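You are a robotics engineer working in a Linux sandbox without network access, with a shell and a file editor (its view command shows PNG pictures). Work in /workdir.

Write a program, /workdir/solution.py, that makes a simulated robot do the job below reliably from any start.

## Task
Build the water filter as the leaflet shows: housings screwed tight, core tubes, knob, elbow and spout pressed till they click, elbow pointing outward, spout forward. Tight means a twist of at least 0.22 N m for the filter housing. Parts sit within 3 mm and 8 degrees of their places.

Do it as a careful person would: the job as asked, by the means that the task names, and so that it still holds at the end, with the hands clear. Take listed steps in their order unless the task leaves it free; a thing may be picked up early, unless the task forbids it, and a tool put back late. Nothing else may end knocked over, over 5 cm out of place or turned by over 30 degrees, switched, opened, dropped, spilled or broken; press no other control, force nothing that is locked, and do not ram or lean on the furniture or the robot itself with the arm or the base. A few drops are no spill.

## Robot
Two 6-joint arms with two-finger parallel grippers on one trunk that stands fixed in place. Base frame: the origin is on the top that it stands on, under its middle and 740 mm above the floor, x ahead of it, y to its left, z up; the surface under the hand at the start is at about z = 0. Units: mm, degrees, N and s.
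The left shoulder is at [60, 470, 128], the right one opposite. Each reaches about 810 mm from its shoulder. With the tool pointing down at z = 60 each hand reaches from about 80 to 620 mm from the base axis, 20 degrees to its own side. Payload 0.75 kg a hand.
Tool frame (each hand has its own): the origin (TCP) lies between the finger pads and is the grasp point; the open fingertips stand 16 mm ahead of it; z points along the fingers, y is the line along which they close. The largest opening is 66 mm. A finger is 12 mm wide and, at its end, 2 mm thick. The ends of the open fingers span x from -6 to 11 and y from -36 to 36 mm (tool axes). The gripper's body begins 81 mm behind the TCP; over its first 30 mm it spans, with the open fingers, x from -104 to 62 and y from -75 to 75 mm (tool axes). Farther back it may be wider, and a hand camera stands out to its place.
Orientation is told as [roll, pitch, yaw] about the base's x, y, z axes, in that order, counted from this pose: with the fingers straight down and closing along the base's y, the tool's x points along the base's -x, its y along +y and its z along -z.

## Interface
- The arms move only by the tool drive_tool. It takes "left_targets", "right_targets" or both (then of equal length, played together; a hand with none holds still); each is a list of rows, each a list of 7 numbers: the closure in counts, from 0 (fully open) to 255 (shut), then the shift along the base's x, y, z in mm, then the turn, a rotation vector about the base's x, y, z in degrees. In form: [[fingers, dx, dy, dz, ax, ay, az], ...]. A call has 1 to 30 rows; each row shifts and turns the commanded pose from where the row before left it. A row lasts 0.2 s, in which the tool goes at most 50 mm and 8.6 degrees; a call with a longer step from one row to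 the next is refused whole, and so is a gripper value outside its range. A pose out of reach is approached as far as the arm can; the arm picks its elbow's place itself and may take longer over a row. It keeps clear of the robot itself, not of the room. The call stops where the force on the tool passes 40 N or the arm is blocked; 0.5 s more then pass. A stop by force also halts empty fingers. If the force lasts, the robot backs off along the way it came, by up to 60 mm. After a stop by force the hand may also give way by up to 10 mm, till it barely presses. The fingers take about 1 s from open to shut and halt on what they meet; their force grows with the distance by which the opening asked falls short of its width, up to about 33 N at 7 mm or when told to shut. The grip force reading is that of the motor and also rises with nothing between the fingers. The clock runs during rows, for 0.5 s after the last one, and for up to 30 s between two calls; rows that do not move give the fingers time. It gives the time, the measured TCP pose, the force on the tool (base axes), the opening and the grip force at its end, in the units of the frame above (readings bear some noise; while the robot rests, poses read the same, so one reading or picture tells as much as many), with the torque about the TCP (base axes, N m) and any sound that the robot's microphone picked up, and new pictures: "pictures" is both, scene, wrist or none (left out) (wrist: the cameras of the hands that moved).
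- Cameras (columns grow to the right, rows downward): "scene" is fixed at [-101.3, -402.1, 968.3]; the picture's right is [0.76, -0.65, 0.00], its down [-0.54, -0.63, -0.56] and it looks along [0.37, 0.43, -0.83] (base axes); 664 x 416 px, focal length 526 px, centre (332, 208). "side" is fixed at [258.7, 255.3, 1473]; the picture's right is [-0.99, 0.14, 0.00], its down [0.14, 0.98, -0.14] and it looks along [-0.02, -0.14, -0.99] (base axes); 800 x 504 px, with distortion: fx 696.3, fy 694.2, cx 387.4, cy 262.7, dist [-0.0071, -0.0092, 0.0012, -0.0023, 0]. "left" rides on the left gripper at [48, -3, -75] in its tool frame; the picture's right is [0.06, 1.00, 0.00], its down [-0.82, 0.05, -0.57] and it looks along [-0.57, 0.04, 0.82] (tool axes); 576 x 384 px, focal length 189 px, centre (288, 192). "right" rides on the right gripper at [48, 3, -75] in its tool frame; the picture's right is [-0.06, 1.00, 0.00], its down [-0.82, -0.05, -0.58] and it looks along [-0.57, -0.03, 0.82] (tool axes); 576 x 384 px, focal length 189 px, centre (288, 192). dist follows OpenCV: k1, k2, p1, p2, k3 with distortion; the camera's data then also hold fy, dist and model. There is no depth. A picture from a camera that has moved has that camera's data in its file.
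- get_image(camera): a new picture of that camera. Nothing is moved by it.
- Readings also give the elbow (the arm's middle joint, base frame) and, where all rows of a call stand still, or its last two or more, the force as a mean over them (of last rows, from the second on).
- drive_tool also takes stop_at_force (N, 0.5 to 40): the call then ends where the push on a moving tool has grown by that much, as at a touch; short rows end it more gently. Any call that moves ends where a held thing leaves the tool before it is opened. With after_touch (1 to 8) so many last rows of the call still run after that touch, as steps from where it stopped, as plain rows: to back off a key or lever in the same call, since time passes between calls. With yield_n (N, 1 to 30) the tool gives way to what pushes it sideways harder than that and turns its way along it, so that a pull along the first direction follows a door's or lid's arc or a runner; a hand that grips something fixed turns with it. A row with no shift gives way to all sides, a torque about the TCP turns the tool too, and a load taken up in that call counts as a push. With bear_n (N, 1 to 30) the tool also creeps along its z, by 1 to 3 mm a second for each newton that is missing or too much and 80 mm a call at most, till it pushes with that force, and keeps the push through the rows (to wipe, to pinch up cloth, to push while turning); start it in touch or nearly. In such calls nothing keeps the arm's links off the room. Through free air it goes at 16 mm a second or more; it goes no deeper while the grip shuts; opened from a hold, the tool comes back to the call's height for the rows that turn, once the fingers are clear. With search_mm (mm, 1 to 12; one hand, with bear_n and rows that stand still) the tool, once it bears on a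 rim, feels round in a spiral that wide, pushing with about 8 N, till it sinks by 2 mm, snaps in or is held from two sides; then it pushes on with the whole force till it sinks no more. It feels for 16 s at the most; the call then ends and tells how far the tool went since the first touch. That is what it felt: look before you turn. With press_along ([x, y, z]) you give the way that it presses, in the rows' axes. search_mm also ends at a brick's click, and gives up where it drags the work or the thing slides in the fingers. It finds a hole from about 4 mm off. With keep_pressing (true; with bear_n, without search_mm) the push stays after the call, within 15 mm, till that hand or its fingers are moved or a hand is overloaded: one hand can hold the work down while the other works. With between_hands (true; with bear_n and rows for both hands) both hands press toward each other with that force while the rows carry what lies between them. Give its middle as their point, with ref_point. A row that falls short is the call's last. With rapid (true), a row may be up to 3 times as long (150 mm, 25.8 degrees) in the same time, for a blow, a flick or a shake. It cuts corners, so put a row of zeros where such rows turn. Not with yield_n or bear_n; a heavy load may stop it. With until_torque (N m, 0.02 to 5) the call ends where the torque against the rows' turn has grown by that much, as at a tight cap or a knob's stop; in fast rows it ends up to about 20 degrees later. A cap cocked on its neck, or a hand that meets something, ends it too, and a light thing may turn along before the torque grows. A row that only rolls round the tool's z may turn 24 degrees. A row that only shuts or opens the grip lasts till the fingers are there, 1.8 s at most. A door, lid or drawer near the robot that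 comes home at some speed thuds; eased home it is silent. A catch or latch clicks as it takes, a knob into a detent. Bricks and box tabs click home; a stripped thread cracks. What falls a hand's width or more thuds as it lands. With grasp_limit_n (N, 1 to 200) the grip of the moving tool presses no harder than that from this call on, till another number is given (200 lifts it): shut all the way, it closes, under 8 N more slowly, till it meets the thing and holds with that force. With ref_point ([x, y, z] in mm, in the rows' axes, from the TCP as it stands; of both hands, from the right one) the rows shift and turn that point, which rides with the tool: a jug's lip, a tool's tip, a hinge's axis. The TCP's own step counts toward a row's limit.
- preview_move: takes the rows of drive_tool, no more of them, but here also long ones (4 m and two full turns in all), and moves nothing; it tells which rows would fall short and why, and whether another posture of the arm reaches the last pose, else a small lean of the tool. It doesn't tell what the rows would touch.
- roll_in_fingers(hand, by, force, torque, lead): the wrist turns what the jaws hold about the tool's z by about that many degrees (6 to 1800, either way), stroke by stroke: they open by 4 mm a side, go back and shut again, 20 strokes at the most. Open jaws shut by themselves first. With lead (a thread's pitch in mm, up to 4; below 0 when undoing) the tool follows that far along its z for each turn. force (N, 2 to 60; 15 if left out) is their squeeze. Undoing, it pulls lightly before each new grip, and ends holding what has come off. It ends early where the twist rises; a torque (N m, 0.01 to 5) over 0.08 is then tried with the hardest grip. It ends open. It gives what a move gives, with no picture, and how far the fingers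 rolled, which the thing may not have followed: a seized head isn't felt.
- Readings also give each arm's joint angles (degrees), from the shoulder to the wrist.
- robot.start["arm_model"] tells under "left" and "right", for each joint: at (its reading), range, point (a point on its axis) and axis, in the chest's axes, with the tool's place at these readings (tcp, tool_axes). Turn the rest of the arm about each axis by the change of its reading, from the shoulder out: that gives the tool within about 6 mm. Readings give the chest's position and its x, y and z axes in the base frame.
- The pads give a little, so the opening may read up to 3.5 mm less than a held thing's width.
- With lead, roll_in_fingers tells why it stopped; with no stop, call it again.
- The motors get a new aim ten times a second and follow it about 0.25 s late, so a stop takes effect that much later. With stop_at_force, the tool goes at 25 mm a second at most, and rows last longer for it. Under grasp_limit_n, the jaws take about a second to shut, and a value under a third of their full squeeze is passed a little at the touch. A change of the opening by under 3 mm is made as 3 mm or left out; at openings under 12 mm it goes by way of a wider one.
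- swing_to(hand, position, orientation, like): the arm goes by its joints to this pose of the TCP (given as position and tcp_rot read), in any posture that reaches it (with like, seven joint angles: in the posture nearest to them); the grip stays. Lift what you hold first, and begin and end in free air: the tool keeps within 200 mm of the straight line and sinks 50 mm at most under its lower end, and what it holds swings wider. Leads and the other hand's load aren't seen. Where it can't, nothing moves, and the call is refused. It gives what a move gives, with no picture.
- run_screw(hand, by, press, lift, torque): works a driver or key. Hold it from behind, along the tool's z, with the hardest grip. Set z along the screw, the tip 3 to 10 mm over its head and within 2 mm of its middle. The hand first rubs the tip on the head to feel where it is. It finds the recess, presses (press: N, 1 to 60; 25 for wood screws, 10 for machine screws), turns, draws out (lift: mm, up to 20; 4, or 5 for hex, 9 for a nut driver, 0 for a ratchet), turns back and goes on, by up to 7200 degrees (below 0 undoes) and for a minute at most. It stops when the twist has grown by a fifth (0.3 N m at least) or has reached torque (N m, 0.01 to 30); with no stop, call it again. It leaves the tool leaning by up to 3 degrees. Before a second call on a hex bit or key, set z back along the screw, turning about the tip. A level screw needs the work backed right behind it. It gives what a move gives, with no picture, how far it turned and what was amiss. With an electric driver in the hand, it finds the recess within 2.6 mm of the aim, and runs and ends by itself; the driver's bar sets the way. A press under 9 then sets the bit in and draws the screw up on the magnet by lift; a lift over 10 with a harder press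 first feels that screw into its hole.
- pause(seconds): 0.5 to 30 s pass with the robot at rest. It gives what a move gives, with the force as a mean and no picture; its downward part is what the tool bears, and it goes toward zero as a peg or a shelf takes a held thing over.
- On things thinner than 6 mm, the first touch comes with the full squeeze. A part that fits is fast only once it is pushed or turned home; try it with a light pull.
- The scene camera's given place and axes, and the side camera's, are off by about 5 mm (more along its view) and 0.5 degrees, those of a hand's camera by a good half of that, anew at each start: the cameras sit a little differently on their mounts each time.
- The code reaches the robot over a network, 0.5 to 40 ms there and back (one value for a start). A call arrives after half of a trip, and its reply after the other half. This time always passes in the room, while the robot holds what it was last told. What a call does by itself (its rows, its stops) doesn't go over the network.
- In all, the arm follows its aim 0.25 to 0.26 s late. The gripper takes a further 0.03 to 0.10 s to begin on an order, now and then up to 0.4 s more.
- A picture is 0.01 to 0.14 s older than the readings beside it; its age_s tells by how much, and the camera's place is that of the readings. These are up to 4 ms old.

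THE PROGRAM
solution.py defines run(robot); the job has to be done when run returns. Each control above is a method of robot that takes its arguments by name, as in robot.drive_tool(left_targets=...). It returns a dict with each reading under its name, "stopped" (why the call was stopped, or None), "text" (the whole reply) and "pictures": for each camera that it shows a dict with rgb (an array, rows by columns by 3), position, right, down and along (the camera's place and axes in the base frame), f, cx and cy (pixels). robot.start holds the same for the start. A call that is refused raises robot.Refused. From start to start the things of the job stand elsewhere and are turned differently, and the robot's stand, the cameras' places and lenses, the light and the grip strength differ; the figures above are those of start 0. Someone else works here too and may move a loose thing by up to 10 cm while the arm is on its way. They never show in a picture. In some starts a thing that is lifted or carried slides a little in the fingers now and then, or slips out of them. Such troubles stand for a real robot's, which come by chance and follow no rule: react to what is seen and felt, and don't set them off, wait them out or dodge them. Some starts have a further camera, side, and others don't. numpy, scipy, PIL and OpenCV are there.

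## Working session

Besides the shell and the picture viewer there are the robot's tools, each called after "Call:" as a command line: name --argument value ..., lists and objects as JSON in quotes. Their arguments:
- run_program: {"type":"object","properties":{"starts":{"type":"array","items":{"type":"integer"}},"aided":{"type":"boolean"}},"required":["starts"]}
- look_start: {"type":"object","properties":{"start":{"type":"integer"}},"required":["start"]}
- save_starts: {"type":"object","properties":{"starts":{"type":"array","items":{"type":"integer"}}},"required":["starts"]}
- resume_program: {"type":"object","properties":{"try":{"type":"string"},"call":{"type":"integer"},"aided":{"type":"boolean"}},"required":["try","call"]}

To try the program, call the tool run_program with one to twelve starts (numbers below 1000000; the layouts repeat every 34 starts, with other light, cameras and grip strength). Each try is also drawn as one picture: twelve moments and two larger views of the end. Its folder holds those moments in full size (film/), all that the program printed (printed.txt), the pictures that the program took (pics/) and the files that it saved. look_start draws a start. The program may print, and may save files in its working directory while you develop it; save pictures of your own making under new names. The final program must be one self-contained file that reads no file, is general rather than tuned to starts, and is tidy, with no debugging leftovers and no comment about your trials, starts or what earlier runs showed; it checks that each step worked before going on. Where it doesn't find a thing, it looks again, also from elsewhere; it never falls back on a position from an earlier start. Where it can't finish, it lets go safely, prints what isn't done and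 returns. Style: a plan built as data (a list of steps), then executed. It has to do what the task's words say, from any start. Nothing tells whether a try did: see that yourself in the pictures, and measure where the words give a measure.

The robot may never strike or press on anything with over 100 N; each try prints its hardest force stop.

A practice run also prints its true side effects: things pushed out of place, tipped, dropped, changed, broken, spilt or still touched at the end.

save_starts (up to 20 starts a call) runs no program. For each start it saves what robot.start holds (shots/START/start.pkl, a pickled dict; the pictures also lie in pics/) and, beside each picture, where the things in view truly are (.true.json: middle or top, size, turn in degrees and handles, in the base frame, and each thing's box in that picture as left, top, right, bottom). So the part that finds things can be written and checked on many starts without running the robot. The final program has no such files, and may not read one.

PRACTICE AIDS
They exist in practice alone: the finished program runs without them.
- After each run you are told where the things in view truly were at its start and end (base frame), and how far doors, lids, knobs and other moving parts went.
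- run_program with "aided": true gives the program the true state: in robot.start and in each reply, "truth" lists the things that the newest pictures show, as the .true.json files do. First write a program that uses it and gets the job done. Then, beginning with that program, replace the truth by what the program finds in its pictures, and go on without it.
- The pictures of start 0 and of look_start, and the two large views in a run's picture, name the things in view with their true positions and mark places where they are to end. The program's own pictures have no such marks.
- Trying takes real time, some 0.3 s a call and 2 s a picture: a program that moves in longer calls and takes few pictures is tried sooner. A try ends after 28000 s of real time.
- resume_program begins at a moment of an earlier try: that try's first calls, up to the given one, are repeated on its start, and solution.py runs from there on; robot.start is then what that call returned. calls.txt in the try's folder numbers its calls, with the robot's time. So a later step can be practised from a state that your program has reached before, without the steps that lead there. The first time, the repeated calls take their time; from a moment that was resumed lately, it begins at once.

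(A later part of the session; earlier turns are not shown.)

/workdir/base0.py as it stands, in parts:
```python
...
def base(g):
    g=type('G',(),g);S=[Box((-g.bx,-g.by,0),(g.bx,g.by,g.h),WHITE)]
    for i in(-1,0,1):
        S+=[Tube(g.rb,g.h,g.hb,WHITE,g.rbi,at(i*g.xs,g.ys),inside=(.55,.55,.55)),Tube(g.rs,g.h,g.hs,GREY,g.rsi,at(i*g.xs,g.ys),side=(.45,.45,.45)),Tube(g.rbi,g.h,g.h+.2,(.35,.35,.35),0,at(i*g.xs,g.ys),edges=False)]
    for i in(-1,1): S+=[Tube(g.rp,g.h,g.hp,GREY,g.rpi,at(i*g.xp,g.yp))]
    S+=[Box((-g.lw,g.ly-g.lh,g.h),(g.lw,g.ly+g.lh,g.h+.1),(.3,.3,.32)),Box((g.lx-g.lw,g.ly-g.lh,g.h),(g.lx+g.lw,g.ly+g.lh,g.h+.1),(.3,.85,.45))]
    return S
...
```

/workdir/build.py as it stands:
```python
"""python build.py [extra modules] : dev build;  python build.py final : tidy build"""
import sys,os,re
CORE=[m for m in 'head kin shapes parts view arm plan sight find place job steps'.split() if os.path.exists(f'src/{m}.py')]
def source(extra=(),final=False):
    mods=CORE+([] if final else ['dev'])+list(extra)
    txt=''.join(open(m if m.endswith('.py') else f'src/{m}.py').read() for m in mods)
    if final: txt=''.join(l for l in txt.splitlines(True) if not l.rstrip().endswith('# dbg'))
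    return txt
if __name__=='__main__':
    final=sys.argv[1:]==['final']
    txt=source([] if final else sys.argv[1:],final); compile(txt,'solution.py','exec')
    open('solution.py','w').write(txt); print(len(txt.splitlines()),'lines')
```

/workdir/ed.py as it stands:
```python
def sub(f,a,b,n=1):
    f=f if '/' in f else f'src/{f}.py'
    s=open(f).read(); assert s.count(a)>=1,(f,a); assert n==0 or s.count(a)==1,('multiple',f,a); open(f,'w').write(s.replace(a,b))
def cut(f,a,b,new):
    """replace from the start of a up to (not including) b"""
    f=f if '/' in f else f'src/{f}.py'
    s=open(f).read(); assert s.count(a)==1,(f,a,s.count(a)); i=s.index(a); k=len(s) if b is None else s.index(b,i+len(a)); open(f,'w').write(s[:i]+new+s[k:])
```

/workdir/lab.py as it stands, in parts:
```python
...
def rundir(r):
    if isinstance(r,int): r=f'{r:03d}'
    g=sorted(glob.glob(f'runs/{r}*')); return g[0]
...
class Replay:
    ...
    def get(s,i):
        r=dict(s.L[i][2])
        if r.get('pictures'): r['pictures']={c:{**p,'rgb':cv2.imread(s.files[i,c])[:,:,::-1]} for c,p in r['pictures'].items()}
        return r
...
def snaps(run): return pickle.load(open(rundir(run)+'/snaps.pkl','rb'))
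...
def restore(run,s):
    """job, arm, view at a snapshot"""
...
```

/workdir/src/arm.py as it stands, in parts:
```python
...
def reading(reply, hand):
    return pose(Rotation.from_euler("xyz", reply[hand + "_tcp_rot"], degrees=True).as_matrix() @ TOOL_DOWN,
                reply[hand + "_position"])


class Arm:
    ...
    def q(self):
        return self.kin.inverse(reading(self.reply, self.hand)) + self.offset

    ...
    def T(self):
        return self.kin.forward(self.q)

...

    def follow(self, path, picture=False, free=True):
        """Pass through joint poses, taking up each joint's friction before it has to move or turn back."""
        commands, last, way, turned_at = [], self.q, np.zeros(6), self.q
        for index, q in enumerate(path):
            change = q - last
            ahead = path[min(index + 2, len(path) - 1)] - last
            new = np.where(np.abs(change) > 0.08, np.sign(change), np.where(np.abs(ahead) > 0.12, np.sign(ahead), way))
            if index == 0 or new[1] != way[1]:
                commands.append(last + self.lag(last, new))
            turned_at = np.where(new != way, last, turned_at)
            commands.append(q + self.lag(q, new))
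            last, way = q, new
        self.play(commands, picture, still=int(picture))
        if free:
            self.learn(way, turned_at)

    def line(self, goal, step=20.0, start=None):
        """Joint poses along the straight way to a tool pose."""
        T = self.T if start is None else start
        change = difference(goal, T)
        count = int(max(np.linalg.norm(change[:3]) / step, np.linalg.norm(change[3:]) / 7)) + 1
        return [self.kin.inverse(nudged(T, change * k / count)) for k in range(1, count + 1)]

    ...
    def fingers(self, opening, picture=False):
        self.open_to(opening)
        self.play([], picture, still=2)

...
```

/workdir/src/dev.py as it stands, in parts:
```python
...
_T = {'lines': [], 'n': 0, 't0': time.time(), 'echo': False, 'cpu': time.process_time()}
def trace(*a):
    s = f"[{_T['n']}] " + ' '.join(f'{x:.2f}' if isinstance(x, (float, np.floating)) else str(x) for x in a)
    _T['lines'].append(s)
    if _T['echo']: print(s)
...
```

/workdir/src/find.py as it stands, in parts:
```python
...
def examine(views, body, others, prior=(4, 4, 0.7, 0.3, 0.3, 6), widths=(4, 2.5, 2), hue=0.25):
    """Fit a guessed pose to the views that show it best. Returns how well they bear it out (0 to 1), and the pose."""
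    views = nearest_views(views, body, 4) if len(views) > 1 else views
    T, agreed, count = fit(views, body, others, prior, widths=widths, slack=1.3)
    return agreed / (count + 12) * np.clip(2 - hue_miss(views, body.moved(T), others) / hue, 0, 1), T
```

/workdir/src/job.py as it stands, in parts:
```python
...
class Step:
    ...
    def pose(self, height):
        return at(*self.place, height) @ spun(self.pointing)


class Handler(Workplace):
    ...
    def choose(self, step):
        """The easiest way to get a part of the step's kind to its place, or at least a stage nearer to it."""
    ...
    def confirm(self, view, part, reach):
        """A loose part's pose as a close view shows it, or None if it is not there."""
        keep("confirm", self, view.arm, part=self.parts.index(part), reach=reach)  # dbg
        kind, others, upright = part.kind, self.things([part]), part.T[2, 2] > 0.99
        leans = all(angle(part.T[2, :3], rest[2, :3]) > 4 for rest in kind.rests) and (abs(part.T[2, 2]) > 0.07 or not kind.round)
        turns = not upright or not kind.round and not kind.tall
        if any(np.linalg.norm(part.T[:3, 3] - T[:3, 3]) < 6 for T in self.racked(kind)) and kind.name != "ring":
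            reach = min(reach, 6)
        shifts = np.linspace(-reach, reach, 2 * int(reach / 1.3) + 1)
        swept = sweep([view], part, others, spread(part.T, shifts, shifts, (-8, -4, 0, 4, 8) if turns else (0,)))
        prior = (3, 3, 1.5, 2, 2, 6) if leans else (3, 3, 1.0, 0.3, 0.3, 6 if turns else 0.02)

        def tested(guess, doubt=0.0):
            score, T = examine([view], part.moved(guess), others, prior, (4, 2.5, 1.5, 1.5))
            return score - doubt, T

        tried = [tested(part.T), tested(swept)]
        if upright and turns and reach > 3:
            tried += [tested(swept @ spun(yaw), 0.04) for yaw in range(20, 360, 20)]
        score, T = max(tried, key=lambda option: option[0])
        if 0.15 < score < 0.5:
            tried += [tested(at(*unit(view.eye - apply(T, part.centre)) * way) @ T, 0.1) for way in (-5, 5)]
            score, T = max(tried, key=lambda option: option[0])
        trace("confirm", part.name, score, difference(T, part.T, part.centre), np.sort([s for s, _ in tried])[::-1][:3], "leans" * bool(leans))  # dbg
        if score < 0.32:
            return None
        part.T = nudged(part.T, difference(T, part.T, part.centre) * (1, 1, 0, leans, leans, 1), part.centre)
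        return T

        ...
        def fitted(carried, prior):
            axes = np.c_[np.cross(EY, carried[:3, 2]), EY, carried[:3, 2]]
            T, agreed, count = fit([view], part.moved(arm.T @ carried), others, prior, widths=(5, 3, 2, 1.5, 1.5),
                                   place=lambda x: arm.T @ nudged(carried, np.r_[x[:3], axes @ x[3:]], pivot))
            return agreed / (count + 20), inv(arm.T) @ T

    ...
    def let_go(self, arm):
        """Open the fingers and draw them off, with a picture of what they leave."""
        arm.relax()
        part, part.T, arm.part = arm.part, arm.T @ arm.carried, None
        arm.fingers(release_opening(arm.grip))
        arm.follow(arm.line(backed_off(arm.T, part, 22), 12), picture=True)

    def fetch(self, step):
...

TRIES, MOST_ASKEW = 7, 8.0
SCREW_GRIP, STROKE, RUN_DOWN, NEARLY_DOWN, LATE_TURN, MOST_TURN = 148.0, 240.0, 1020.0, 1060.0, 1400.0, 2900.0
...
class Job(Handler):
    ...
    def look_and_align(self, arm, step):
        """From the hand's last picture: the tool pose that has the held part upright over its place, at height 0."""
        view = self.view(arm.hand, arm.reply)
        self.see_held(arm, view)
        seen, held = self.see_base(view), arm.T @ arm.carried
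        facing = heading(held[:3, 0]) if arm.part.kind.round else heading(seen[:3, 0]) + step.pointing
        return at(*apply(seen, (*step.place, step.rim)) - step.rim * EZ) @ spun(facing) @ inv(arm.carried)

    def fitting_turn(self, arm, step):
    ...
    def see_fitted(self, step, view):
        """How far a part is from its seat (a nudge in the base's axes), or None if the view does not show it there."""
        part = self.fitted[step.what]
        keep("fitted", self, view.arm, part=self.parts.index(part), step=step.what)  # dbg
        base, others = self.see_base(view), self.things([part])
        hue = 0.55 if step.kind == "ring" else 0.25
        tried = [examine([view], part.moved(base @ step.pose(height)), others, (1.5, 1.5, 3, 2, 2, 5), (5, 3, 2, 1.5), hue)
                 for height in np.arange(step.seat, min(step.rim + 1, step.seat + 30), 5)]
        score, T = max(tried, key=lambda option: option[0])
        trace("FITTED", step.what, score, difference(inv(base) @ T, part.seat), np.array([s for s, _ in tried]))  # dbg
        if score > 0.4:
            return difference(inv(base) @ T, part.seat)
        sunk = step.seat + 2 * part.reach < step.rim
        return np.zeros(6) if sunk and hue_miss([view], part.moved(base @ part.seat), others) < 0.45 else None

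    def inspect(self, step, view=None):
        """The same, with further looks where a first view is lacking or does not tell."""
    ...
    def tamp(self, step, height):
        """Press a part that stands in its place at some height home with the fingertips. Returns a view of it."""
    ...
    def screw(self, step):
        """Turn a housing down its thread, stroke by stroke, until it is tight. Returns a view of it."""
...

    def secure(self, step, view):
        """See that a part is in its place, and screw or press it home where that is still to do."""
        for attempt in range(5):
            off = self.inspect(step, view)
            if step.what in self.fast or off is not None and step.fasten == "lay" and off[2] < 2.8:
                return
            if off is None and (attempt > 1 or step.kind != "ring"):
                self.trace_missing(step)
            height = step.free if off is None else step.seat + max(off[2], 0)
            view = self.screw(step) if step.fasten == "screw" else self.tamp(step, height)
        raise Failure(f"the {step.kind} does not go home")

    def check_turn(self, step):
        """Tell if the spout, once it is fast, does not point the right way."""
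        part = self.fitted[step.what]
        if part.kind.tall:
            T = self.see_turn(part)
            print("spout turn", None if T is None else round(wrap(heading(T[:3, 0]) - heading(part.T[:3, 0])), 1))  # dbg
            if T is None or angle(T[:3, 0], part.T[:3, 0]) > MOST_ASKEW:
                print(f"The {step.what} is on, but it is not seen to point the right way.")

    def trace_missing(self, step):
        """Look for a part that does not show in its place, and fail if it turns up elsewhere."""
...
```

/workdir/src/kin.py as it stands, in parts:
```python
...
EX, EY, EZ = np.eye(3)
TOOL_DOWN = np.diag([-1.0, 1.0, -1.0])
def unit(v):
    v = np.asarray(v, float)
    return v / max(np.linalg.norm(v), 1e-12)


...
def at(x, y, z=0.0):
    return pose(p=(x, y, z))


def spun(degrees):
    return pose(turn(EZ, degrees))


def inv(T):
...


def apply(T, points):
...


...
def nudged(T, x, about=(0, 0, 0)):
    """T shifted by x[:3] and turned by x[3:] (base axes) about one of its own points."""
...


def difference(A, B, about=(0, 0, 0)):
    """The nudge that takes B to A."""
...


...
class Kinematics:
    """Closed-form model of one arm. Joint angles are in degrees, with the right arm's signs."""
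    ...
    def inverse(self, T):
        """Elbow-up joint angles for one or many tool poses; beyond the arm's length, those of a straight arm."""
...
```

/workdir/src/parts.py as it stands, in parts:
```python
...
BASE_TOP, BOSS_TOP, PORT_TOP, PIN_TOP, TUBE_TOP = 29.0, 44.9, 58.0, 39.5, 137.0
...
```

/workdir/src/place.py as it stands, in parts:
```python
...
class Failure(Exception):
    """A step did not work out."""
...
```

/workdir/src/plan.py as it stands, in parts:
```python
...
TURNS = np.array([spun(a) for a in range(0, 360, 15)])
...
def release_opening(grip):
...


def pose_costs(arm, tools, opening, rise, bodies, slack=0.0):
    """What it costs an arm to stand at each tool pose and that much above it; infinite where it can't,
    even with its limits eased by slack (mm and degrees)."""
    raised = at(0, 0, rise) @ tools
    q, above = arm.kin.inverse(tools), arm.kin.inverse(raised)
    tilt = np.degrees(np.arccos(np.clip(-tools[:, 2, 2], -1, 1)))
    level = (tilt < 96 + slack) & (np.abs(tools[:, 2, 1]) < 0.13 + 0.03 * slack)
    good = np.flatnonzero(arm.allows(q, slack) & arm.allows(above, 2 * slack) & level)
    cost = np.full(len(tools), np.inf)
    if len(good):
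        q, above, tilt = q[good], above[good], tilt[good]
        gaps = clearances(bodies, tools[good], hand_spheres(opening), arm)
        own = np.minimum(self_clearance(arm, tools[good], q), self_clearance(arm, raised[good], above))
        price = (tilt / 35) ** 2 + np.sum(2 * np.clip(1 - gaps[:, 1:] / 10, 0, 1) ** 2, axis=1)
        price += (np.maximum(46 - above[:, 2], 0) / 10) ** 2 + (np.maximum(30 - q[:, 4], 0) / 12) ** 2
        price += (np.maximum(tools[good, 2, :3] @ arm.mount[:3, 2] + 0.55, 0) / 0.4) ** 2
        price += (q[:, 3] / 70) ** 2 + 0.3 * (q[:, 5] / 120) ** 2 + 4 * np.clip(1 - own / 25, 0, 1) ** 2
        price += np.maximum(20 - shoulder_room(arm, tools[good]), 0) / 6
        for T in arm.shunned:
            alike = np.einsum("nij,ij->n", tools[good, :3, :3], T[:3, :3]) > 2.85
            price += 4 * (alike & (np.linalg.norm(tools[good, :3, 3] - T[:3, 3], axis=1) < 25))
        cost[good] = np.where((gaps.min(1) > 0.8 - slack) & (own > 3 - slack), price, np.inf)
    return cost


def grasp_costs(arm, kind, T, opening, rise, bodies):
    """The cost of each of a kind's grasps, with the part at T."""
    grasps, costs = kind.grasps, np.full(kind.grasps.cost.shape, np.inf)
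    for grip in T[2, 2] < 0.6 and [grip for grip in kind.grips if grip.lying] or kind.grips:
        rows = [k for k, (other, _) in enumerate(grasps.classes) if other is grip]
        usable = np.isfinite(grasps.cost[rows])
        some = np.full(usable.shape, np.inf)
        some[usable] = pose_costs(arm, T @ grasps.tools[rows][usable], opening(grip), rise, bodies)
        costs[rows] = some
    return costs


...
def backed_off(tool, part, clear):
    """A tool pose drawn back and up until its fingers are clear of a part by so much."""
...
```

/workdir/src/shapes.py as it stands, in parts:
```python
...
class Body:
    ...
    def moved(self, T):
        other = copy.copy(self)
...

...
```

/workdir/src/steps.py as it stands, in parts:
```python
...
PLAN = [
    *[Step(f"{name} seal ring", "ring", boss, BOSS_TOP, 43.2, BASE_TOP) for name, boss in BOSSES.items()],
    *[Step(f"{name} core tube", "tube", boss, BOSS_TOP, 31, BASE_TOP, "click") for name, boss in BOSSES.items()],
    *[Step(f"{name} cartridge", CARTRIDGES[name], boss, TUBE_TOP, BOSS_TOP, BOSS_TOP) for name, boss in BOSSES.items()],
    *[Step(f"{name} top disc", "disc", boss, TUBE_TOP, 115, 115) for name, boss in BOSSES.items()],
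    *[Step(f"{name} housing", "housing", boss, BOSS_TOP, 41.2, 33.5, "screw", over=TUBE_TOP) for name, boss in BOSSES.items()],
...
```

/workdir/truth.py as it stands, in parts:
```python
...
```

```bash
cd /workdir && cat > t40.py <<'E'
exec(open('lab.py').read())
run,a,b=sys.argv[1],int(sys.argv[2]),int(sys.argv[3])
L=pickle.load(open(rundir(run)+'/log.pkl','rb'));h='left' if 'left_targets' in L[a][1] else 'right';K=Kinematics(L[0][2],h);aim=reading(L[0][2],h)
for i,(n,k,r,t) in enumerate(L[:b+1]):
    if n=='swing_to' and k['hand']==h and 'refused' not in r: aim=pose(Rotation.from_euler('xyz',k['orientation'],degrees=True).as_matrix()@TOOL_DOWN,k['position'])
    if n=='drive_tool':
        for row in k.get(h+'_targets',[]): aim=nudged(aim,np.array(row[1:]))
    if i>=a and h+'_position' in r: print(i,n[:5],K.inverse(aim),K.inverse(aim)-K.inverse(reading(r,h)),r[h+'_width'],r[h+'_contact_force'])
E
python t40.py 017_start13 62 70;python t40.py 017_start7 67 73; python t40.py 017_start7 53 58
```

```text
62 drive [-69.1   35.19  68.54   6.54  74.14  -3.51] [-0.06 -1.58  0.54 -0.   -0.75 -0.36] 4.4 [3.5, -8.2, 1.8]
63 drive [-69.1   35.19  68.83   6.55  73.76  -3.56] [-0.06 -1.57  0.74 -0.   -0.94 -0.38] 4.4 [3.7, -8.4, 2.7]
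64 drive [-69.11  35.18  69.14   6.55  73.35  -3.62] [-0.04 -1.06 -0.01 -0.25 -0.21 -0.41] 4.4 [5.8, -13.4, 8.4]
65 drive [-69.13  34.67  68.84   6.81  73.6   -3.08] [-0.06 -1.52 -0.41 -0.    0.18  0.15] 4.4 [-0.8, 1.2, -1.2]
66 drive [-69.13  34.67  68.84   6.81  73.6   -3.08] [-0.48 -1.5  -0.38 -0.52  0.13  0.08] 16.0 [-0.2, 4.7, -1.8]
67 drive [-68.82  32.34  65.62   7.27  77.84  -2.73] [ 0.56 -3.19 -0.67  0.38  0.4   0.27] 17.0 [-2.0, -1.7, -10.5]
68 drive [  6.29 -24.21 101.33   3.03 100.52   7.95] [ 0.72 -1.08 -0.25 -0.26  0.49  0.49] 16.3 [9.2, 0.8, 4.8]
69 drive [  6.29 -24.21 101.33   3.03 100.52   7.95] [ 0.55 -0.94 -0.38 -0.27  0.39  0.42] 16.3 [7.5, -0.2, 3.0]
70 swing [  6.29 -24.21 101.33   3.03 100.52   7.95] [ 0.55 -0.92 -0.4  -0.27  0.38  0.41] 16.3 [7.3, -0.6, 3.3]
67 drive [-56.55  19.45  95.52   6.02  62.29   1.53] [-0.01 -0.26 -0.33 -0.13  0.05 -0.08] 4.3 [-5.4, 7.8, 0.6]
68 drive [-56.56  18.53  96.47   5.85  61.26   1.72] [-0.06 -1.05 -0.02 -0.19  0.02  0.12] 4.3 [5.9, -10.5, 7.3]
69 drive [-56.52  18.41  96.16   6.08  61.19   1.71] [-0.02 -1.17 -0.32  0.04 -0.07  0.11] 4.3 [-2.0, 2.0, 0.8]
70 drive [-56.52  18.41  96.16   6.08  61.19   1.71] [-0.41 -1.11 -0.33 -0.75  0.03  0.3 ] 15.7 [1.5, 3.9, 0.7]
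71 drive [-56.23  15.37  93.34   6.74  65.65   1.89] [ 0.33 -2.87 -0.94  0.75  0.36  0.04] 17.3 [-2.1, -2.0, -12.9]
72 drive [-58.93  25.08  59.48   3.39 103.3   -3.45] [-0.18  0.23 -1.72 -0.08  0.71 -0.09] 16.4 [-9.6, 19.0, -7.5]
73 swing [-58.93  25.08  59.48   3.39 103.3   -3.45] [-0.17 -0.24 -0.73 -0.08  0.09 -0.12] 16.4 [-10.4, 17.9, -8.5]
53 drive [-56.76   6.83 114.01   6.42  55.33   0.91] [ 0.04  0.11 -0.48 -0.17 -0.06 -0.15] 4.3 [-1.1, 2.8, 3.3]
54 drive [-56.74   7.23 113.97   6.28  55.22   0.81] [ 0.03 -0.01 -0.53 -0.    0.02 -0.24] 4.3 [-3.5, 4.1, 3.6]
55 drive [-56.71   6.34 113.97   6.27  55.32   1.23] [ 0.05 -0.98 -0.51 -0.02  0.09  0.07] 4.3 [0.5, -1.0, -0.4]
56 drive [-56.71   6.34 113.97   6.27  55.32   1.23] [ 0.05 -0.96 -0.52 -0.14  0.19  0.15] 16.4 [0.9, -2.3, -0.5]
57 drive [-56.81   3.02 111.22   6.17  60.25   1.64] [-0.1  -1.91 -1.02 -0.03  0.52 -0.03] 16.4 [0.6, 0.9, -10.1]
58 swing [-56.81   3.02 111.22   6.17  60.25   1.64] [-0.1  -1.86 -0.97 -0.02  0.43 -0.04] 16.4 [0.2, 0.7, -8.6]
```

```bash
cd /workdir && cat > e3.py <<'E'
from ed import *
sub('arm','''    def follow(self, path, picture=False, free=True):
        """Pass through joint poses, taking up each joint's friction before it has to move or turn back."""
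        commands, last, way, turned_at = [], self.q, np.zeros(6), self.q
''','''    def follow(self, path, picture=False, free=True, start=None):
        """Pass through joint poses, taking up each joint's friction before it has to move or turn back."""
        commands, way = [], np.zeros(6)
        last = turned_at = self.q if start is None else start
''')
sub('job','''        part, part.T, arm.part = arm.part, arm.T @ arm.carried, None
        arm.fingers(release_opening(arm.grip))
        arm.follow(arm.line(backed_off(arm.T, part, 22), 12), picture=True)
''','''        q, T, part, arm.part = arm.q, arm.T, arm.part, None
        part.T = T @ arm.carried
        arm.fingers(release_opening(arm.grip))
        trace("opened", difference(arm.T, T)[:3])  # dbg
        arm.follow(arm.line(backed_off(T, part, 22), 12, T), picture=True, start=q)
''')
sub('job','''        return at(*apply(seen, (*step.place, step.rim)) - step.rim * EZ) @ spun(facing) @ inv(arm.carried)
''','''        place = at(*apply(seen, (*step.place, step.rim)) - step.rim * EZ) @ spun(facing)
        return place @ at(*-INWARD * unit(arm.pinch * (1, 1, 0)) * bool(arm.grip.aside)) @ inv(arm.carried)
''')
sub('job','TRIES, MOST_ASKEW = 7, 8.0','TRIES, MOST_ASKEW, INWARD = 7, 8.0, 0.4')
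sub('steps','"ring", boss, BOSS_TOP, 43.2,','"ring", boss, BOSS_TOP, 43.5,')
sub('job','''        tried = [examine([view], part.moved(base @ step.pose(height)), others, (1.5, 1.5, 3, 2, 2, 5), (5, 3, 2, 1.5), hue)
                 for height in np.arange(step.seat, min(step.rim + 1, step.seat + 30), 5)]
''','''        guesses = [step.pose(height) for height in np.arange(step.seat, min(step.rim + 1, step.seat + 30), 5)]
        if step.kind == "ring":
            guesses += [nudged(step.pose(step.rim - 6.5), np.r_[3 * way, 16 * np.cross(EZ, way)]) for way in TURNS[::3, :3, 0]]
        tried = [examine([view], part.moved(base @ guess), others, (1.5, 1.5, 3, 2, 2, 5), (5, 3, 2, 1.5), hue) for guess in guesses]
''')
sub('job','''            height = step.free if off is None else step.seat + max(off[2], 0)
''','''            height = step.free if off is None else step.seat + max(off[2], 0)
            if attempt > 1 and off is not None and step.fasten == "lay" and height > step.rim - 20:
                part = self.fitted.pop(step.what)
                part.T, part.seat = self.base.T @ nudged(part.seat, off), None
                break
''')
sub('plan','''def pose_costs(arm, tools, opening, rise, bodies, slack=0.0):
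    """What it costs an arm to stand at each tool pose and that much above it; infinite where it can't,
    even with its limits eased by slack (mm and degrees)."""''','''def pose_costs(arm, tools, opening, rise, bodies, slack=0.0, slope=0.0):
    """What it costs an arm to stand at each tool pose and that much above it; infinite where it can't,
    even with its limits eased by slack (mm and degrees). The fingers have to close about level, or up to a slope."""''')
sub('plan','< 0.13 + 0.03 * slack)','< 0.13 + 0.03 * slack + slope)')
sub('plan','''        some[usable] = pose_costs(arm, T @ grasps.tools[rows][usable], opening(grip), rise, bodies)
''','''        slope = np.hypot(*T[:2, 2]) if T[2, 2] > 0.85 else 0.0
        some[usable] = pose_costs(arm, T @ grasps.tools[rows][usable], opening(grip), rise, bodies, slope=slope)
''')
E
python e3.py && cat > t41.py <<'E'
exec(open('lab.py').read())
for run in sys.argv[1:]:
    for s in snaps(run):
        if s['tag']=='fitted' and 'ring' in s['step']:
            j,arm,v=restore(run,s);p=j.parts[s['part']];step=next(x for x in PLAN if x.what==s['step']);j.fitted[step.what]=p
            off=j.see_fitted(step,v)
            if off is None or off[2]>0.3 or np.hypot(*off[:2])>2.2:
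                print(run,s['n'],off)
                if off is not None and np.hypot(*off[:2])>3:
                    p.T,p.seat=j.base.T@nudged(p.seat,off),None;j.parts=[q for q in j.parts if q is p or q.name!='ring' or q.seat is not None];j.permitted=lambda a,t:True
                    try: j.choose(step);print('   ',_T['lines'][-1])
                    except Failure as f: print('   ',f)
E
python t41.py $(ls runs | grep '^01[567]')
```

```text
015_start0 63 [ 2.47 -2.92 11.16 10.43 10.6   0.26]
    there is no way to bring the ring to its place
015_start0 64 [-0.9  -0.46 11.82 -0.46  1.42 -0.  ]
015_start10 73 [ 1.46 -2.22 12.03 12.26 12.53  0.07]
015_start10 75 [ 0.46  1.15  2.81 11.45 12.44  0.05]
015_start10 76 [0.54 0.22 2.74 0.91 1.18 0.1 ]
015_start13 75 [ 0.5  -0.87  9.56 14.49  9.6  -4.49]
015_start2 57 [ 3.45 -1.78 11.74 17.46 10.66 -6.19]
    [0] choose carbon seal ring right 3.23 3.70 0 14 [324.96   4.49  40.74] None
015_start2 58 [ 1.95 -1.7   8.85 11.19 13.07  1.69]
015_start2 103 [ -0.66   3.79   9.32 -12.96  11.65   1.28]
    there is no way to bring the ring to its place
015_start2 105 [-1.96  2.3  -3.43 -0.82 -0.51 -0.04]
    there is no way to bring the ring to its place
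015_start23 58 [ -0.99   1.73  17.05 -15.47 -16.49   1.13]
015_start23 59 [  0.26  -0.95   3.88  11.71 -11.01   0.57]
015_start23 61 [-0.04  0.01  1.42 -0.74 -0.51  0.01]
015_start30 73 None
015_start30 74 [ 0.19  0.08  2.35  0.47 -0.6   0.01]
015_start30 75 [ 0.43 -0.31  1.76  1.69  0.03  0.15]
015_start30 76 [-0.    0.16  3.88 -1.06 -1.74 -0.03]
016_start10 47 [  0.51   0.35   6.83 -12.72 -12.32   0.24]
016_start10 88 [  0.73   0.85   7.65 -17.22   1.37  -1.87]
016_start10 99 [  0.15   0.56   7.1  -15.85  -4.66   6.29]
016_start13 79 [ 0.96 -0.15  1.98 12.   10.06 -2.06]
016_start23 63 [-1.08 -0.44  8.5   1.1   1.46  0.09]
017_start0 56 [  0.73   0.04   6.37  -1.09 -16.28  -1.54]
017_start13 67 [ 1.29 -3.13 10.79 11.66 10.41 -1.27]
    there is no way to bring the ring to its place
017_start13 87 [ 1.    0.34  2.59 10.85 11.35  2.02]
017_start23 44 [-0.85  0.35  7.   -0.21 17.49 -0.8 ]
017_start23 76 [-1.18 -0.57  9.3   0.76  1.4   0.1 ]
017_start3 56 [  0.61   0.78   7.76  -0.93 -16.8   -2.27]
017_start7 71 [ 3.64 -2.59 11.29 15.77 14.27 -1.51]
    [0] choose mineral seal ring left 3.58 3.70 0 3 [286.67 117.27  40.29] None
017_start7 72 [ 3.49 -1.37  7.78  2.41 17.35 -2.89]
    there is no way to bring the ring to its place
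017_start9 43 [  0.72   0.03   6.19 -11.12 -13.09   2.77]
```

```bash
cd /workdir && cat > e4.py <<'E'
from ed import *
cut('job','''        hue = 0.55 if step.kind == "ring" else 0.25
''','''        score, T = max(tried, key=lambda option: option[0])
        trace("FITTED"''','''
        def tested(guess, tilt, doubt=0.0):
            hue = 0.55 if step.kind == "ring" else 0.25
            score, T = examine([view], part.moved(base @ guess), others, (1.5, 1.5, 3, tilt, tilt, 5), (5, 3, 2, 1.5), hue)
            return score - doubt, T

        tried = [tested(step.pose(height), 2) for height in np.arange(step.seat, min(step.rim + 1, step.seat + 30), 5)]
        if step.kind == "ring":
            tried += [tested(nudged(step.pose(step.rim - 6.5), np.r_[3 * way, 16 * np.cross(EZ, way)]), 5, 0.06) for way in TURNS[::3, :3, 0]]
''')
sub('job','''            if attempt > 1 and off is not None and step.fasten == "lay" and height > step.rim - 20:
                part = self.fitted.pop(step.what)
                part.T, part.seat = self.base.T @ nudged(part.seat, off), None
''','''            if attempt > 1 and off is not None and step.fasten == "lay" and height > step.rim - 10:
                part = self.fitted.pop(step.what)
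                part.T, part.seat = at(0, 0, 3) @ self.base.T @ nudged(part.seat, off), None
''')
sub('job','''off is not None and step.fasten == "lay" and off[2] < 2.8:''','''off is not None and step.fasten == "lay" and max(off[2], np.hypot(*off[:2])) < 2.8:''')
E
python e4.py && sed -i 's/p.T,p.seat=j.base.T@/p.T,p.seat=at(0,0,3)@j.base.T@/' t41.py && python t41.py $(ls runs | grep '^01[567]')
```

```text
015_start0 63 [ 2.56 -2.96 10.79 10.18 10.36 -0.12]
    [0] choose carbon seal ring right 3.10 3.70 0 15 [320.37   7.82  42.79] None
015_start0 64 [-0.9  -0.46 11.82 -0.46  1.42 -0.  ]
015_start10 73 [ 1.97 -3.01 15.03 21.56 12.15 -1.32]
    [0] choose mineral seal ring right 2.37 3.70 0 14 [260.31  22.83  47.03] None
015_start10 75 [ 0.34  0.64  4.66 -1.54  0.17 -0.01]
015_start10 76 [0.54 0.22 2.74 0.91 1.18 0.1 ]
015_start13 75 [  0.11  -0.24   7.84  15.57 -16.24  -0.12]
015_start2 57 [ 2.5  -1.29 16.63 21.78  9.32 -1.19]
015_start2 58 [ 1.27 -1.96 10.1  13.61 13.72  2.08]
015_start2 103 None
015_start2 105 [-1.96  2.3  -3.43 -0.82 -0.51 -0.04]
    there is no way to bring the ring to its place
015_start23 58 [ -0.85   1.33  18.59 -15.93 -17.96  -1.62]
015_start23 59 [ 0.1  -0.88  3.66  0.36 -0.76  0.04]
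015_start23 61 [-0.04  0.01  1.42 -0.74 -0.51  0.01]
015_start30 73 None
015_start30 74 [ 0.19  0.08  2.35  0.47 -0.6   0.01]
015_start30 75 [ 0.43 -0.31  1.76  1.69  0.03  0.15]
015_start30 76 [-0.    0.16  3.88 -1.06 -1.74 -0.03]
016_start10 47 [  0.48   0.37   6.93 -13.32 -12.97  -0.03]
016_start10 88 [  0.57   0.81   7.76 -18.65   2.47  -0.37]
016_start10 99 [  0.18   0.56   6.88 -15.24  -7.84  -1.31]
016_start23 63 [-1.08 -0.44  8.5   1.1   1.46  0.09]
017_start0 56 [  0.68   0.01   6.25  -4.27 -16.04  -0.64]
017_start13 67 None
017_start23 44 [-0.66  0.44  6.08 16.    4.57  0.7 ]
017_start23 76 [-0.68  0.09  7.35 -2.49 22.61  0.51]
017_start3 56 [  0.41   0.48   8.8    9.79 -19.5   -0.71]
017_start7 71 [ 3.03 -2.31 13.4  17.12 14.72 -0.26]
    [0] choose mineral seal ring left 2.60 3.70 0 16 [286.98 117.86  45.4 ] None
017_start7 72 [ 3.42 -1.37  8.48  5.81 18.91 -0.83]
    [0] choose mineral seal ring left 3.41 3.70 0 5 [288.24 116.8   40.48] None
017_start9 43 [  0.76   0.05   6.2  -10.83 -14.87   0.6 ]
```

```bash
cd /workdir && cat > e5.py <<'E'
from ed import *
cut('job','    def secure(self, step, view):','    def check_turn(','''    def secure(self, step, view):
        """See that a part is in its place, and screw or press it home where that is still to do."""
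        for attempt in range(5):
            off = self.inspect(step, view)
            laid = step.fasten == "lay" and off is not None
            if step.what in self.fast or laid and off[2] < 2.8 and (attempt or np.hypot(*off[:2]) < 2.6):
                return
            if off is None and (attempt > 1 or step.kind != "ring"):
                self.trace_missing(step)
                if step.what in self.fast:
                    return
            height = step.free if off is None else step.seat + max(off[2], 0)
            if laid and attempt > 1 and height > step.rim - 10:
                part = self.fitted.pop(step.what)
                part.T, part.seat = at(0, 0, 3) @ self.base.T @ nudged(part.seat, off), None
                break
            view = self.screw(step) if step.fasten == "screw" else self.tamp(step, height)
        raise Failure(f"the {step.kind} does not go home")

''')
E
python e5.py && python build.py && cp -r src old/src_018
```

```text
2395 lines
```

Call:
run_program --starts '[7,13]'

```text
start 7: the program ran to its end; ended at 1257 s after 667 calls; force stops 0; side effects: none; picture: runs/018_start7/film.png
truly, at the start (base frame, mm): filter base middle [281.0, 205.0, 29.0], turned -93.0 degrees; seal ring middle [278.0, 532.0, 19.0], turned -90.0 degrees; white cartridge middle [242.0, -184.0, 35.0], turned 177.0 degrees; top disc middle [148.0, 354.0, 8.0], turned -56.0 degrees; seal ring middle [373.0, 532.0, 19.0], turned -90.0 degrees; black cartridge middle [468.0, -35.0, 35.0], turned 135.0 degrees; top disc middle [426.0, 342.0, 8.0], turned -64.0 degrees; seal ring middle [468.0, 532.0, 19.0], turned -90.0 degrees; green cartridge middle [310.0, -68.0, 35.0], turned 58.0 degrees; top disc middle [467.0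, 45.0, 8.0], turned 33.0 degrees; inlet strainer middle [300.0, -11.0, 9.0], turned -128.0 degrees; check valve middle [399.0, 50.0, 9.0], turned 55.0 degrees; core tube middle [263.0, 445.0, 62.0], turned -90.0 degrees; filter housing middle [143.0, -60.0, 28.0], turned -99.0 degrees; core tube middle [318.0, 445.0, 62.0], turned -90.0 degrees; filter housing middle [455.0, -136.0, 28.0], turned 146.0 degrees
truly, at the end (base frame, mm): filter base middle [281.0, 205.0, 29.0], turned -93.0 degrees; seal ring middle [304.0, 289.0, 31.0], turned -123.0 degrees; white cartridge middle [303.0, 288.0, 79.0], turned 84.0 degrees; top disc middle [294.0, 119.0, 122.0], turned -78.0 degrees; seal ring middle [295.0, 118.0, 31.0], turned -154.0 degrees; black cartridge middle [298.0, 204.0, 79.0], turned 147.0 degrees; top disc middle [303.0, 289.0, 122.0], turned -81.0 degrees; seal ring middle [298.0, 203.0, 31.0], turned -137.0 degrees; green cartridge middle [295.0, 119.0, 79.0], turned 57.0 degrees; top disc middle [299.0, 204.0, 122.0], turned 31.0 degrees; inlet strainer middle [306.0, 347.0, 37.0], turned -147.0 degrees; check valve middle [291.0, 61.0, 37.0], turned 174.0 degrees; core tube middle [294.0, 119.0, 82.0], turned -138.0 degrees; filter housing middle [294.0, 119.0, 91.0], turned 7.0 degrees; core tube middle [299.0, 204.0, 82.0], turned -138.0 degrees; filter housing middle [303.0, 289.0, 91.0], turned 175.0 degrees
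TROUBLE 624 spout stopped in row 6 (left hand): the held thing left the tool; the comman
spout turn 2.5
calls 667 real 2289 cpu 88

start 13: the program ran to its end; ended at 1538 s after 792 calls; force stops 0; side effects: none; picture: runs/018_start13/film.png
truly, at the start (base frame, mm): filter base middle [225.0, -12.0, 29.0], turned -79.0 degrees; seal ring middle [171.0, 312.0, 19.0], turned -90.0 degrees; white cartridge middle [146.0, -295.0, 35.0], turned -52.0 degrees; top disc middle [525.0, 437.0, 8.0], turned 163.0 degrees; seal ring middle [266.0, 312.0, 19.0], turned -90.0 degrees; black cartridge middle [479.0, -373.0, 35.0], turned 9.0 degrees; top disc middle [433.0, 82.0, 8.0], turned -90.0 degrees; seal ring middle [361.0, 312.0, 19.0], turned -90.0 degrees; green cartridge middle [307.0, -259.0, 35.0], turned 24.0 degrees; top disc middle [400.0, -133.0, 8.0], turned -12.0 degrees; inlet strainer middle [460.0, -317.0, 9.0], turned 110.0 degrees; check valve middle [502.0, 137.0, 9.0], turned -145.0 degrees; core tube middle [156.0, 225.0, 62.0], turned -90.0 degrees; filter housing middle [252.0, -342.0, 28.0], turned -154.0 degrees; core tube middle [211.0, 225.0, 62.0], turned -90.0 degrees; filter housing middle [388.0, -223.0, 58.0], turned -110.0 degrees
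truly, at the end (base frame, mm): filter base middle [226.0, -10.0, 29.0], turned -79.0 degrees; seal ring middle [260.0, -90.0, 30.0], turned -136.0 degrees; white cartridge middle [227.0, 77.0, 79.0], turned -142.0 degrees; top disc middle [228.0, 77.0, 122.0], turned 84.0 degrees; seal ring middle [244.0, -7.0, 31.0], turned -153.0 degrees; black cartridge middle [245.0, -7.0, 79.0], turned 65.0 degrees; top disc middle [244.0, -6.0, 122.0], turned -109.0 degrees; seal ring middle [228.0, 78.0, 31.0], turned -152.0 degrees; green cartridge middle [261.0, -90.0, 79.0], turned 41.0 degrees; top disc middle [261.0, -90.0, 122.0], turned -14.0 degrees; inlet strainer middle [216.0, 134.0, 37.0], turned 145.0 degrees; check valve middle [272.0, -147.0, 37.0], turned 146.0 degrees; core tube middle [244.0, -7.0, 82.0], turned -79.0 degrees; filter housing middle [261.0, -90.0, 91.0], turned -38.0 degrees; core tube middle [261.0, -90.0, 82.0], turned -78.0 degrees; filter housing middle [228.0, 77.0, 91.0], turned -94.0 degrees
TROUBLE 198 mineral cartridge stopped in row 8 (right hand): the held thing left the tool; the comma
TROUBLE 394 carbon housing a pose was out of reach
TROUBLE 404 carbon housing stopped in row 6 (right hand): the held thing left the tool; the comma
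TROUBLE 429 carbon housing stopped in row 6 (right hand): the held thing left the tool; the comma
TROUBLE 741 spout the spout sits badly in the fingers
spout turn 2.2
calls 792 real 2652 cpu 108
```

View /workdir/runs/018_start13/film.png

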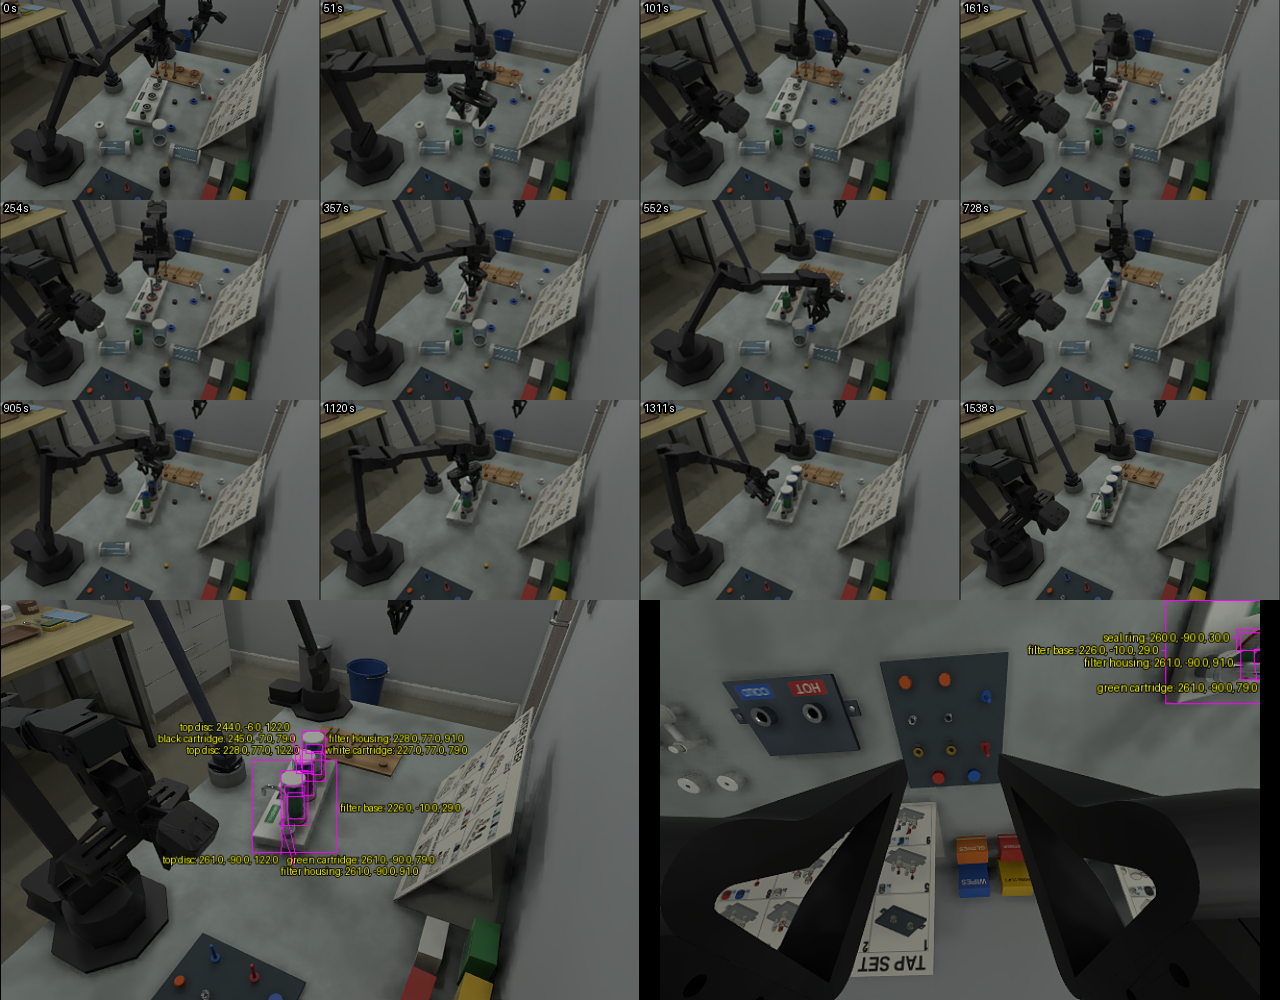

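```bash
cd /workdir && cat tr.sh; ./tr.sh 018_start7 590 667 170; ls runs/018_start7 runs/018_start7/film
```

```text
#!/bin/bash
# tr.sh run [from] [to] [width]
grep -v -E "sighting|calibrated|discover|mount|\] turn |\] rack " runs/$1/trace.txt | awk -v a=${2:-0} -v b=${3:-99999} -F'[][]' '$2>=a && $2<=b' | sed -E 's/  +/ /g; s/\[ /[/g' | cut -c1-${4:-330}
[590] settle 0 [0.01 0.17 -0.14 0.21 -0.21 0.27]
[591] sink [-0.15 -0.04 5.45 0.08 0.68 -0.62] [-4.5, 2.4, 2.6]
[592] sink [0.77 -0.51 5.01 -0.14 0.11 -0.11] [5.2, 0.2, 14.8]
[593] sink [0.95 -0.46 4.15 -0.17 -0.1 0.04] [3.0, 0.9, 21.9]
[594] sink [-0.08 -0.2 -0.17 0.13 0.68 -0.26] [-6.1, 1.7, -0.4]
[594] enter elbow [-0.08 -0.2 51.83 0.13 0.68 -0.26]
[595] pressed 6 [-0.56 -0.29 49.55 0.13 0.36 -0.27] [3.1, -3.3, 12.0] 
[596] pressed 6 [-0.27 -0.35 48.99 0.1 0.15 -0.23] [4.1, -4.0, 18.2] 
[597] TOLD heard: snap
[597] pressed 10 [-0.15 -0.9 48.13 -0.03 0.21 -0.24] [2.0, -5.9, 20.9] heard: snap
[599] opened [0.1 -0.1 0.1]
[600] base 104 126 [-0.24 0.52 -0.26 -0. -0.18 -0.06]
[600] FITTED elbow 0.54 [0.44 -0.5 -1.12 -0.11 -0.05 -0.23] [0.54 0.54]
[600] STEP spout
[601] resync left [0.61 -0.3 0.81] [0.09 0.18 -0.19 -0.21 0. 0.24] [-0.03 0.08 -0.18 -0.26 0.14 -0.09]
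[603] choose spout left 18.60 40 90 18 [206.03 657.38 19.17] [-0.97 -0.18 -0.14 261.85 -56.02 19.17]
[605] confirm spout 0.78 [-10.72 2.88 -2.85 -0.02 0.08 0.91] [0.78 0.3 ] 
[607] choose spout left 18.58 40 90 18 [194.76 661.55 19.17] [-0.97 -0.2 -0.14 246.3 -54.73 19.17]
[608] confirm spout 0.79 [0.91 0.15 -1.27 -0.05 0.11 -0.16] [0.79 0.78] 
[609] confirm spout 0.74 [-0.51 -0.71 -0.35 -0.08 0.19 0.06] [0.74 0.74] 
[609] settle 0 [-1.91 0.34 -0.52 -0.05 0.46 -0.2 ]
[610] settle 1 [-0.49 -0.17 -0.65 -0.15 -0. -0.12]
[611] gripped 8.80 27.10 [0.47 -0.5 -0.47 -0.26 -0.39 -0.35]
[612] held spout 8.80 0.60 [0.23 0.03 0.06 -0. 0.1 -0.18] 0.65 [1.33 0.51 -1.99 -0. 0.83 -0.18]
[614] held spout 6.50 0.45 [-0.21 0.6 0.26 -0. -0.19 -0.02] 0.52 [-5.09 0.73 6.69 -0. -2.12 0.15]
[616] sink [-0.35 0.66 2.77 -0.03 -0.18 -0.03] [1.1, -9.0, 2.1]
[617] sink [0.03 0.86 0.67 -0.11 -0.23 0.28] [3.7, -19.4, 7.1]
[617] stood [-0.2 1.28 -4.07 -0.11 -0.23 0.28]
[619] opened [-0.71 -0.14 -0.07]
[620] confirm spout 0.68 [-0.79 1.1 0.32 -0.11 0.31 -0.63] [0.68 0.64] 
[620] choose spout left 14.13 55 60 18 [246.2 -53.02 19.17] [0. 0. 1. 135. 135. 0.]
[621] confirm spout 0.73 [0.71 -0.52 0.67 0.04 -0.06 0.94] [0.73 0.73] 
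[622] confirm spout 0.52 [0.53 -0.08 -0.1 0.04 -0.04 -0.05] [0.52 0.52] 
[622] settle 0 [0.5 0.2 -0.94 0.18 0.22 -0.12]
[623] gripped 8.80 26.50 [-0.44 0.09 -0.06 0.17 -0. -0.18]
[624] TOLD stopped in row 6 (left hand): the held thing left the tool; the commanded pose is now the measured one
[624] TROUBLE spout stopped in row 6 (left hand): the held thing left the tool; the commanded pose is now the measured one
[628] resync left [-0.65 0.6 -2.01] [0.13 0.02 0. -0.06 0.19 0.22] [0.08 -0.29 0.22 0.13 0.07 0.19]
[631] leaning 0.31 [-0.11 -0.1 0.99 468.68 459.44 6.22]
[631] choose spout right 14.26 55 60 18 [244.97 -41.18 16.26] [0. 0. 1. 285. -75. 0.]
[633] confirm spout 0.73 [-1.75 -0.6 -0.09 0.82 -2.14 0.65] [0.73 0.72] leans
[634] confirm spout 0.76 [-1.1 -0.12 0.34 2.55 -1.13 0.15] [0.76 0.76] leans
[634] settle 0 [-5.7 0.5 1.2 2.5 -1.37 0.44]
[635] settle 1 [0.45 0.1 2.06 1.24 -0.92 0.57]
[636] settle 2 [0.15 -0.32 -0.07 0.5 -0.16 1.33]
[637] gripped 8.80 26.40 [0.25 -0.12 -0.07 0.58 -0.14 1.4 ]
[638] held spout 8.80 0.52 [-0.06 -0.27 0.58 -0.27 -0.28 0.47] 0.53 [0.14 -0.27 0.71 -0.27 -0.74 0.47]
[640] held spout 8.80 0.52 [0.07 0.09 -0.16 -0.01 0.02 0.01] 0.52 [0.05 0.1 -0.22 -0.01 0.08 0.03]
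[642] sink [0.53 1.1 7. -0.1 -0.2 0.04] [1.2, 12.2, 4.3]
[643] sink [0.89 0.93 6.91 0.03 -0.44 -0.03] [2.5, 14.5, 4.3]
[644] sink [1.5 0.95 6.61 0.11 -0.5 0.34] [1.9, 13.4, 6.7]
[644] stood [1.5 0.95 1.61 0.11 -0.5 0.34]
[646] opened [-0. 0.1 -0. ]
[647] confirm spout 0.60 [1.47 -2.23 0.51 0.09 -0.01 -0. ] [0.6 0.59] 
[648] see_turn 0.71 0.40 7.98 [-4.43 0.33 -0.01]
[648] choose spout right 2.54 11 30 21 [287.89 -76.15 0. ] None
[649] confirm spout 0.70 [-0.76 0.39 -0.22 -0.21 -0.1 0. ] [0.7 0.68] 
[650] confirm spout 0.57 [-0.17 0.08 0.93 -0.02 0.13 0. ] [0.57 0.54] 
[650] settle 0 [0.14 0.71 1.01 -0.05 0.18 0.36]
[651] gripped 33.80 27.40 [-0.07 0.8 1.3 0.21 0.22 -0.09]
[652] held spout 33.80 0.55 [0.38 -0.04 -0.53 0.19 -0.3 -0.11] 0.48 [0.02 -0.03 -3.49 0.21 14.63 -0.16]
[653] held spout 33.80 0.62 [0.4 0.01 -0.48 0.44 -0.31 -0.25] 0.66 [0.11 0.11 0.39 0.11 -2.25 -0.06]
[653] base 163 249 [1.56 -1.2 0.95 0.4 -1.01 -0.18]
[654] settle 0 [-1.01 0.42 -0.37 0.17 0.08 -0.23]
[655] settle 1 [1.11 -0.01 1.11 0.05 -0.52 -0.33]
[656] settle 2 [-1.45 0.22 1.23 0.18 0.21 -0.39]
[657] settle 3 [0.44 -0.53 0.22 0.01 -0.32 -0.33]
[658] sink [-0. -0.36 4.09 -0.01 0.19 0.29] [8.1, 13.0, 1.5]
[659] sink [0.41 -0.98 -0.31 0.18 0.14 0.29] [9.5, 13.5, 0.8]
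[659] enter spout [0.41 -0.98 51.69 0.18 0.14 0.29]
[660] pressed 6 [0.44 -0.63 49.68 -0.02 0.06 -0.46] [9.7, 14.3, 16.0] 
[661] TOLD heard: snap
[661] pressed 6 [1.14 -0.78 49.07 -0.14 -0.54 0.04] [-5.2, -3.4, 10.0] heard: snap
[663] opened [-0.21 0.3 0.5 ]
[664] base 234 260 [-0.12 -0.27 1.71 0.38 -0.66 0.09]
[664] FITTED spout 0.78 [0.17 0.71 -0.94 -0.39 -0.12 6.28] [0.78 0.68]
[666] see_turn 0.55 0.40 2.45 [0.5 0.94 -0.12]
runs/018_start7:
calls.txt
film
film.png
log.pkl
pics
printed.txt
snaps.pkl
solution.py
trace.txt

runs/018_start7/film:
00_0s.png
01_39s.png
02_92s.png
03_138s.png
04_197s.png
05_277s.png
06_434s.png
07_607s.png
08_796s.png
09_932s.png
10_1090s.png
11_1257s.png
```

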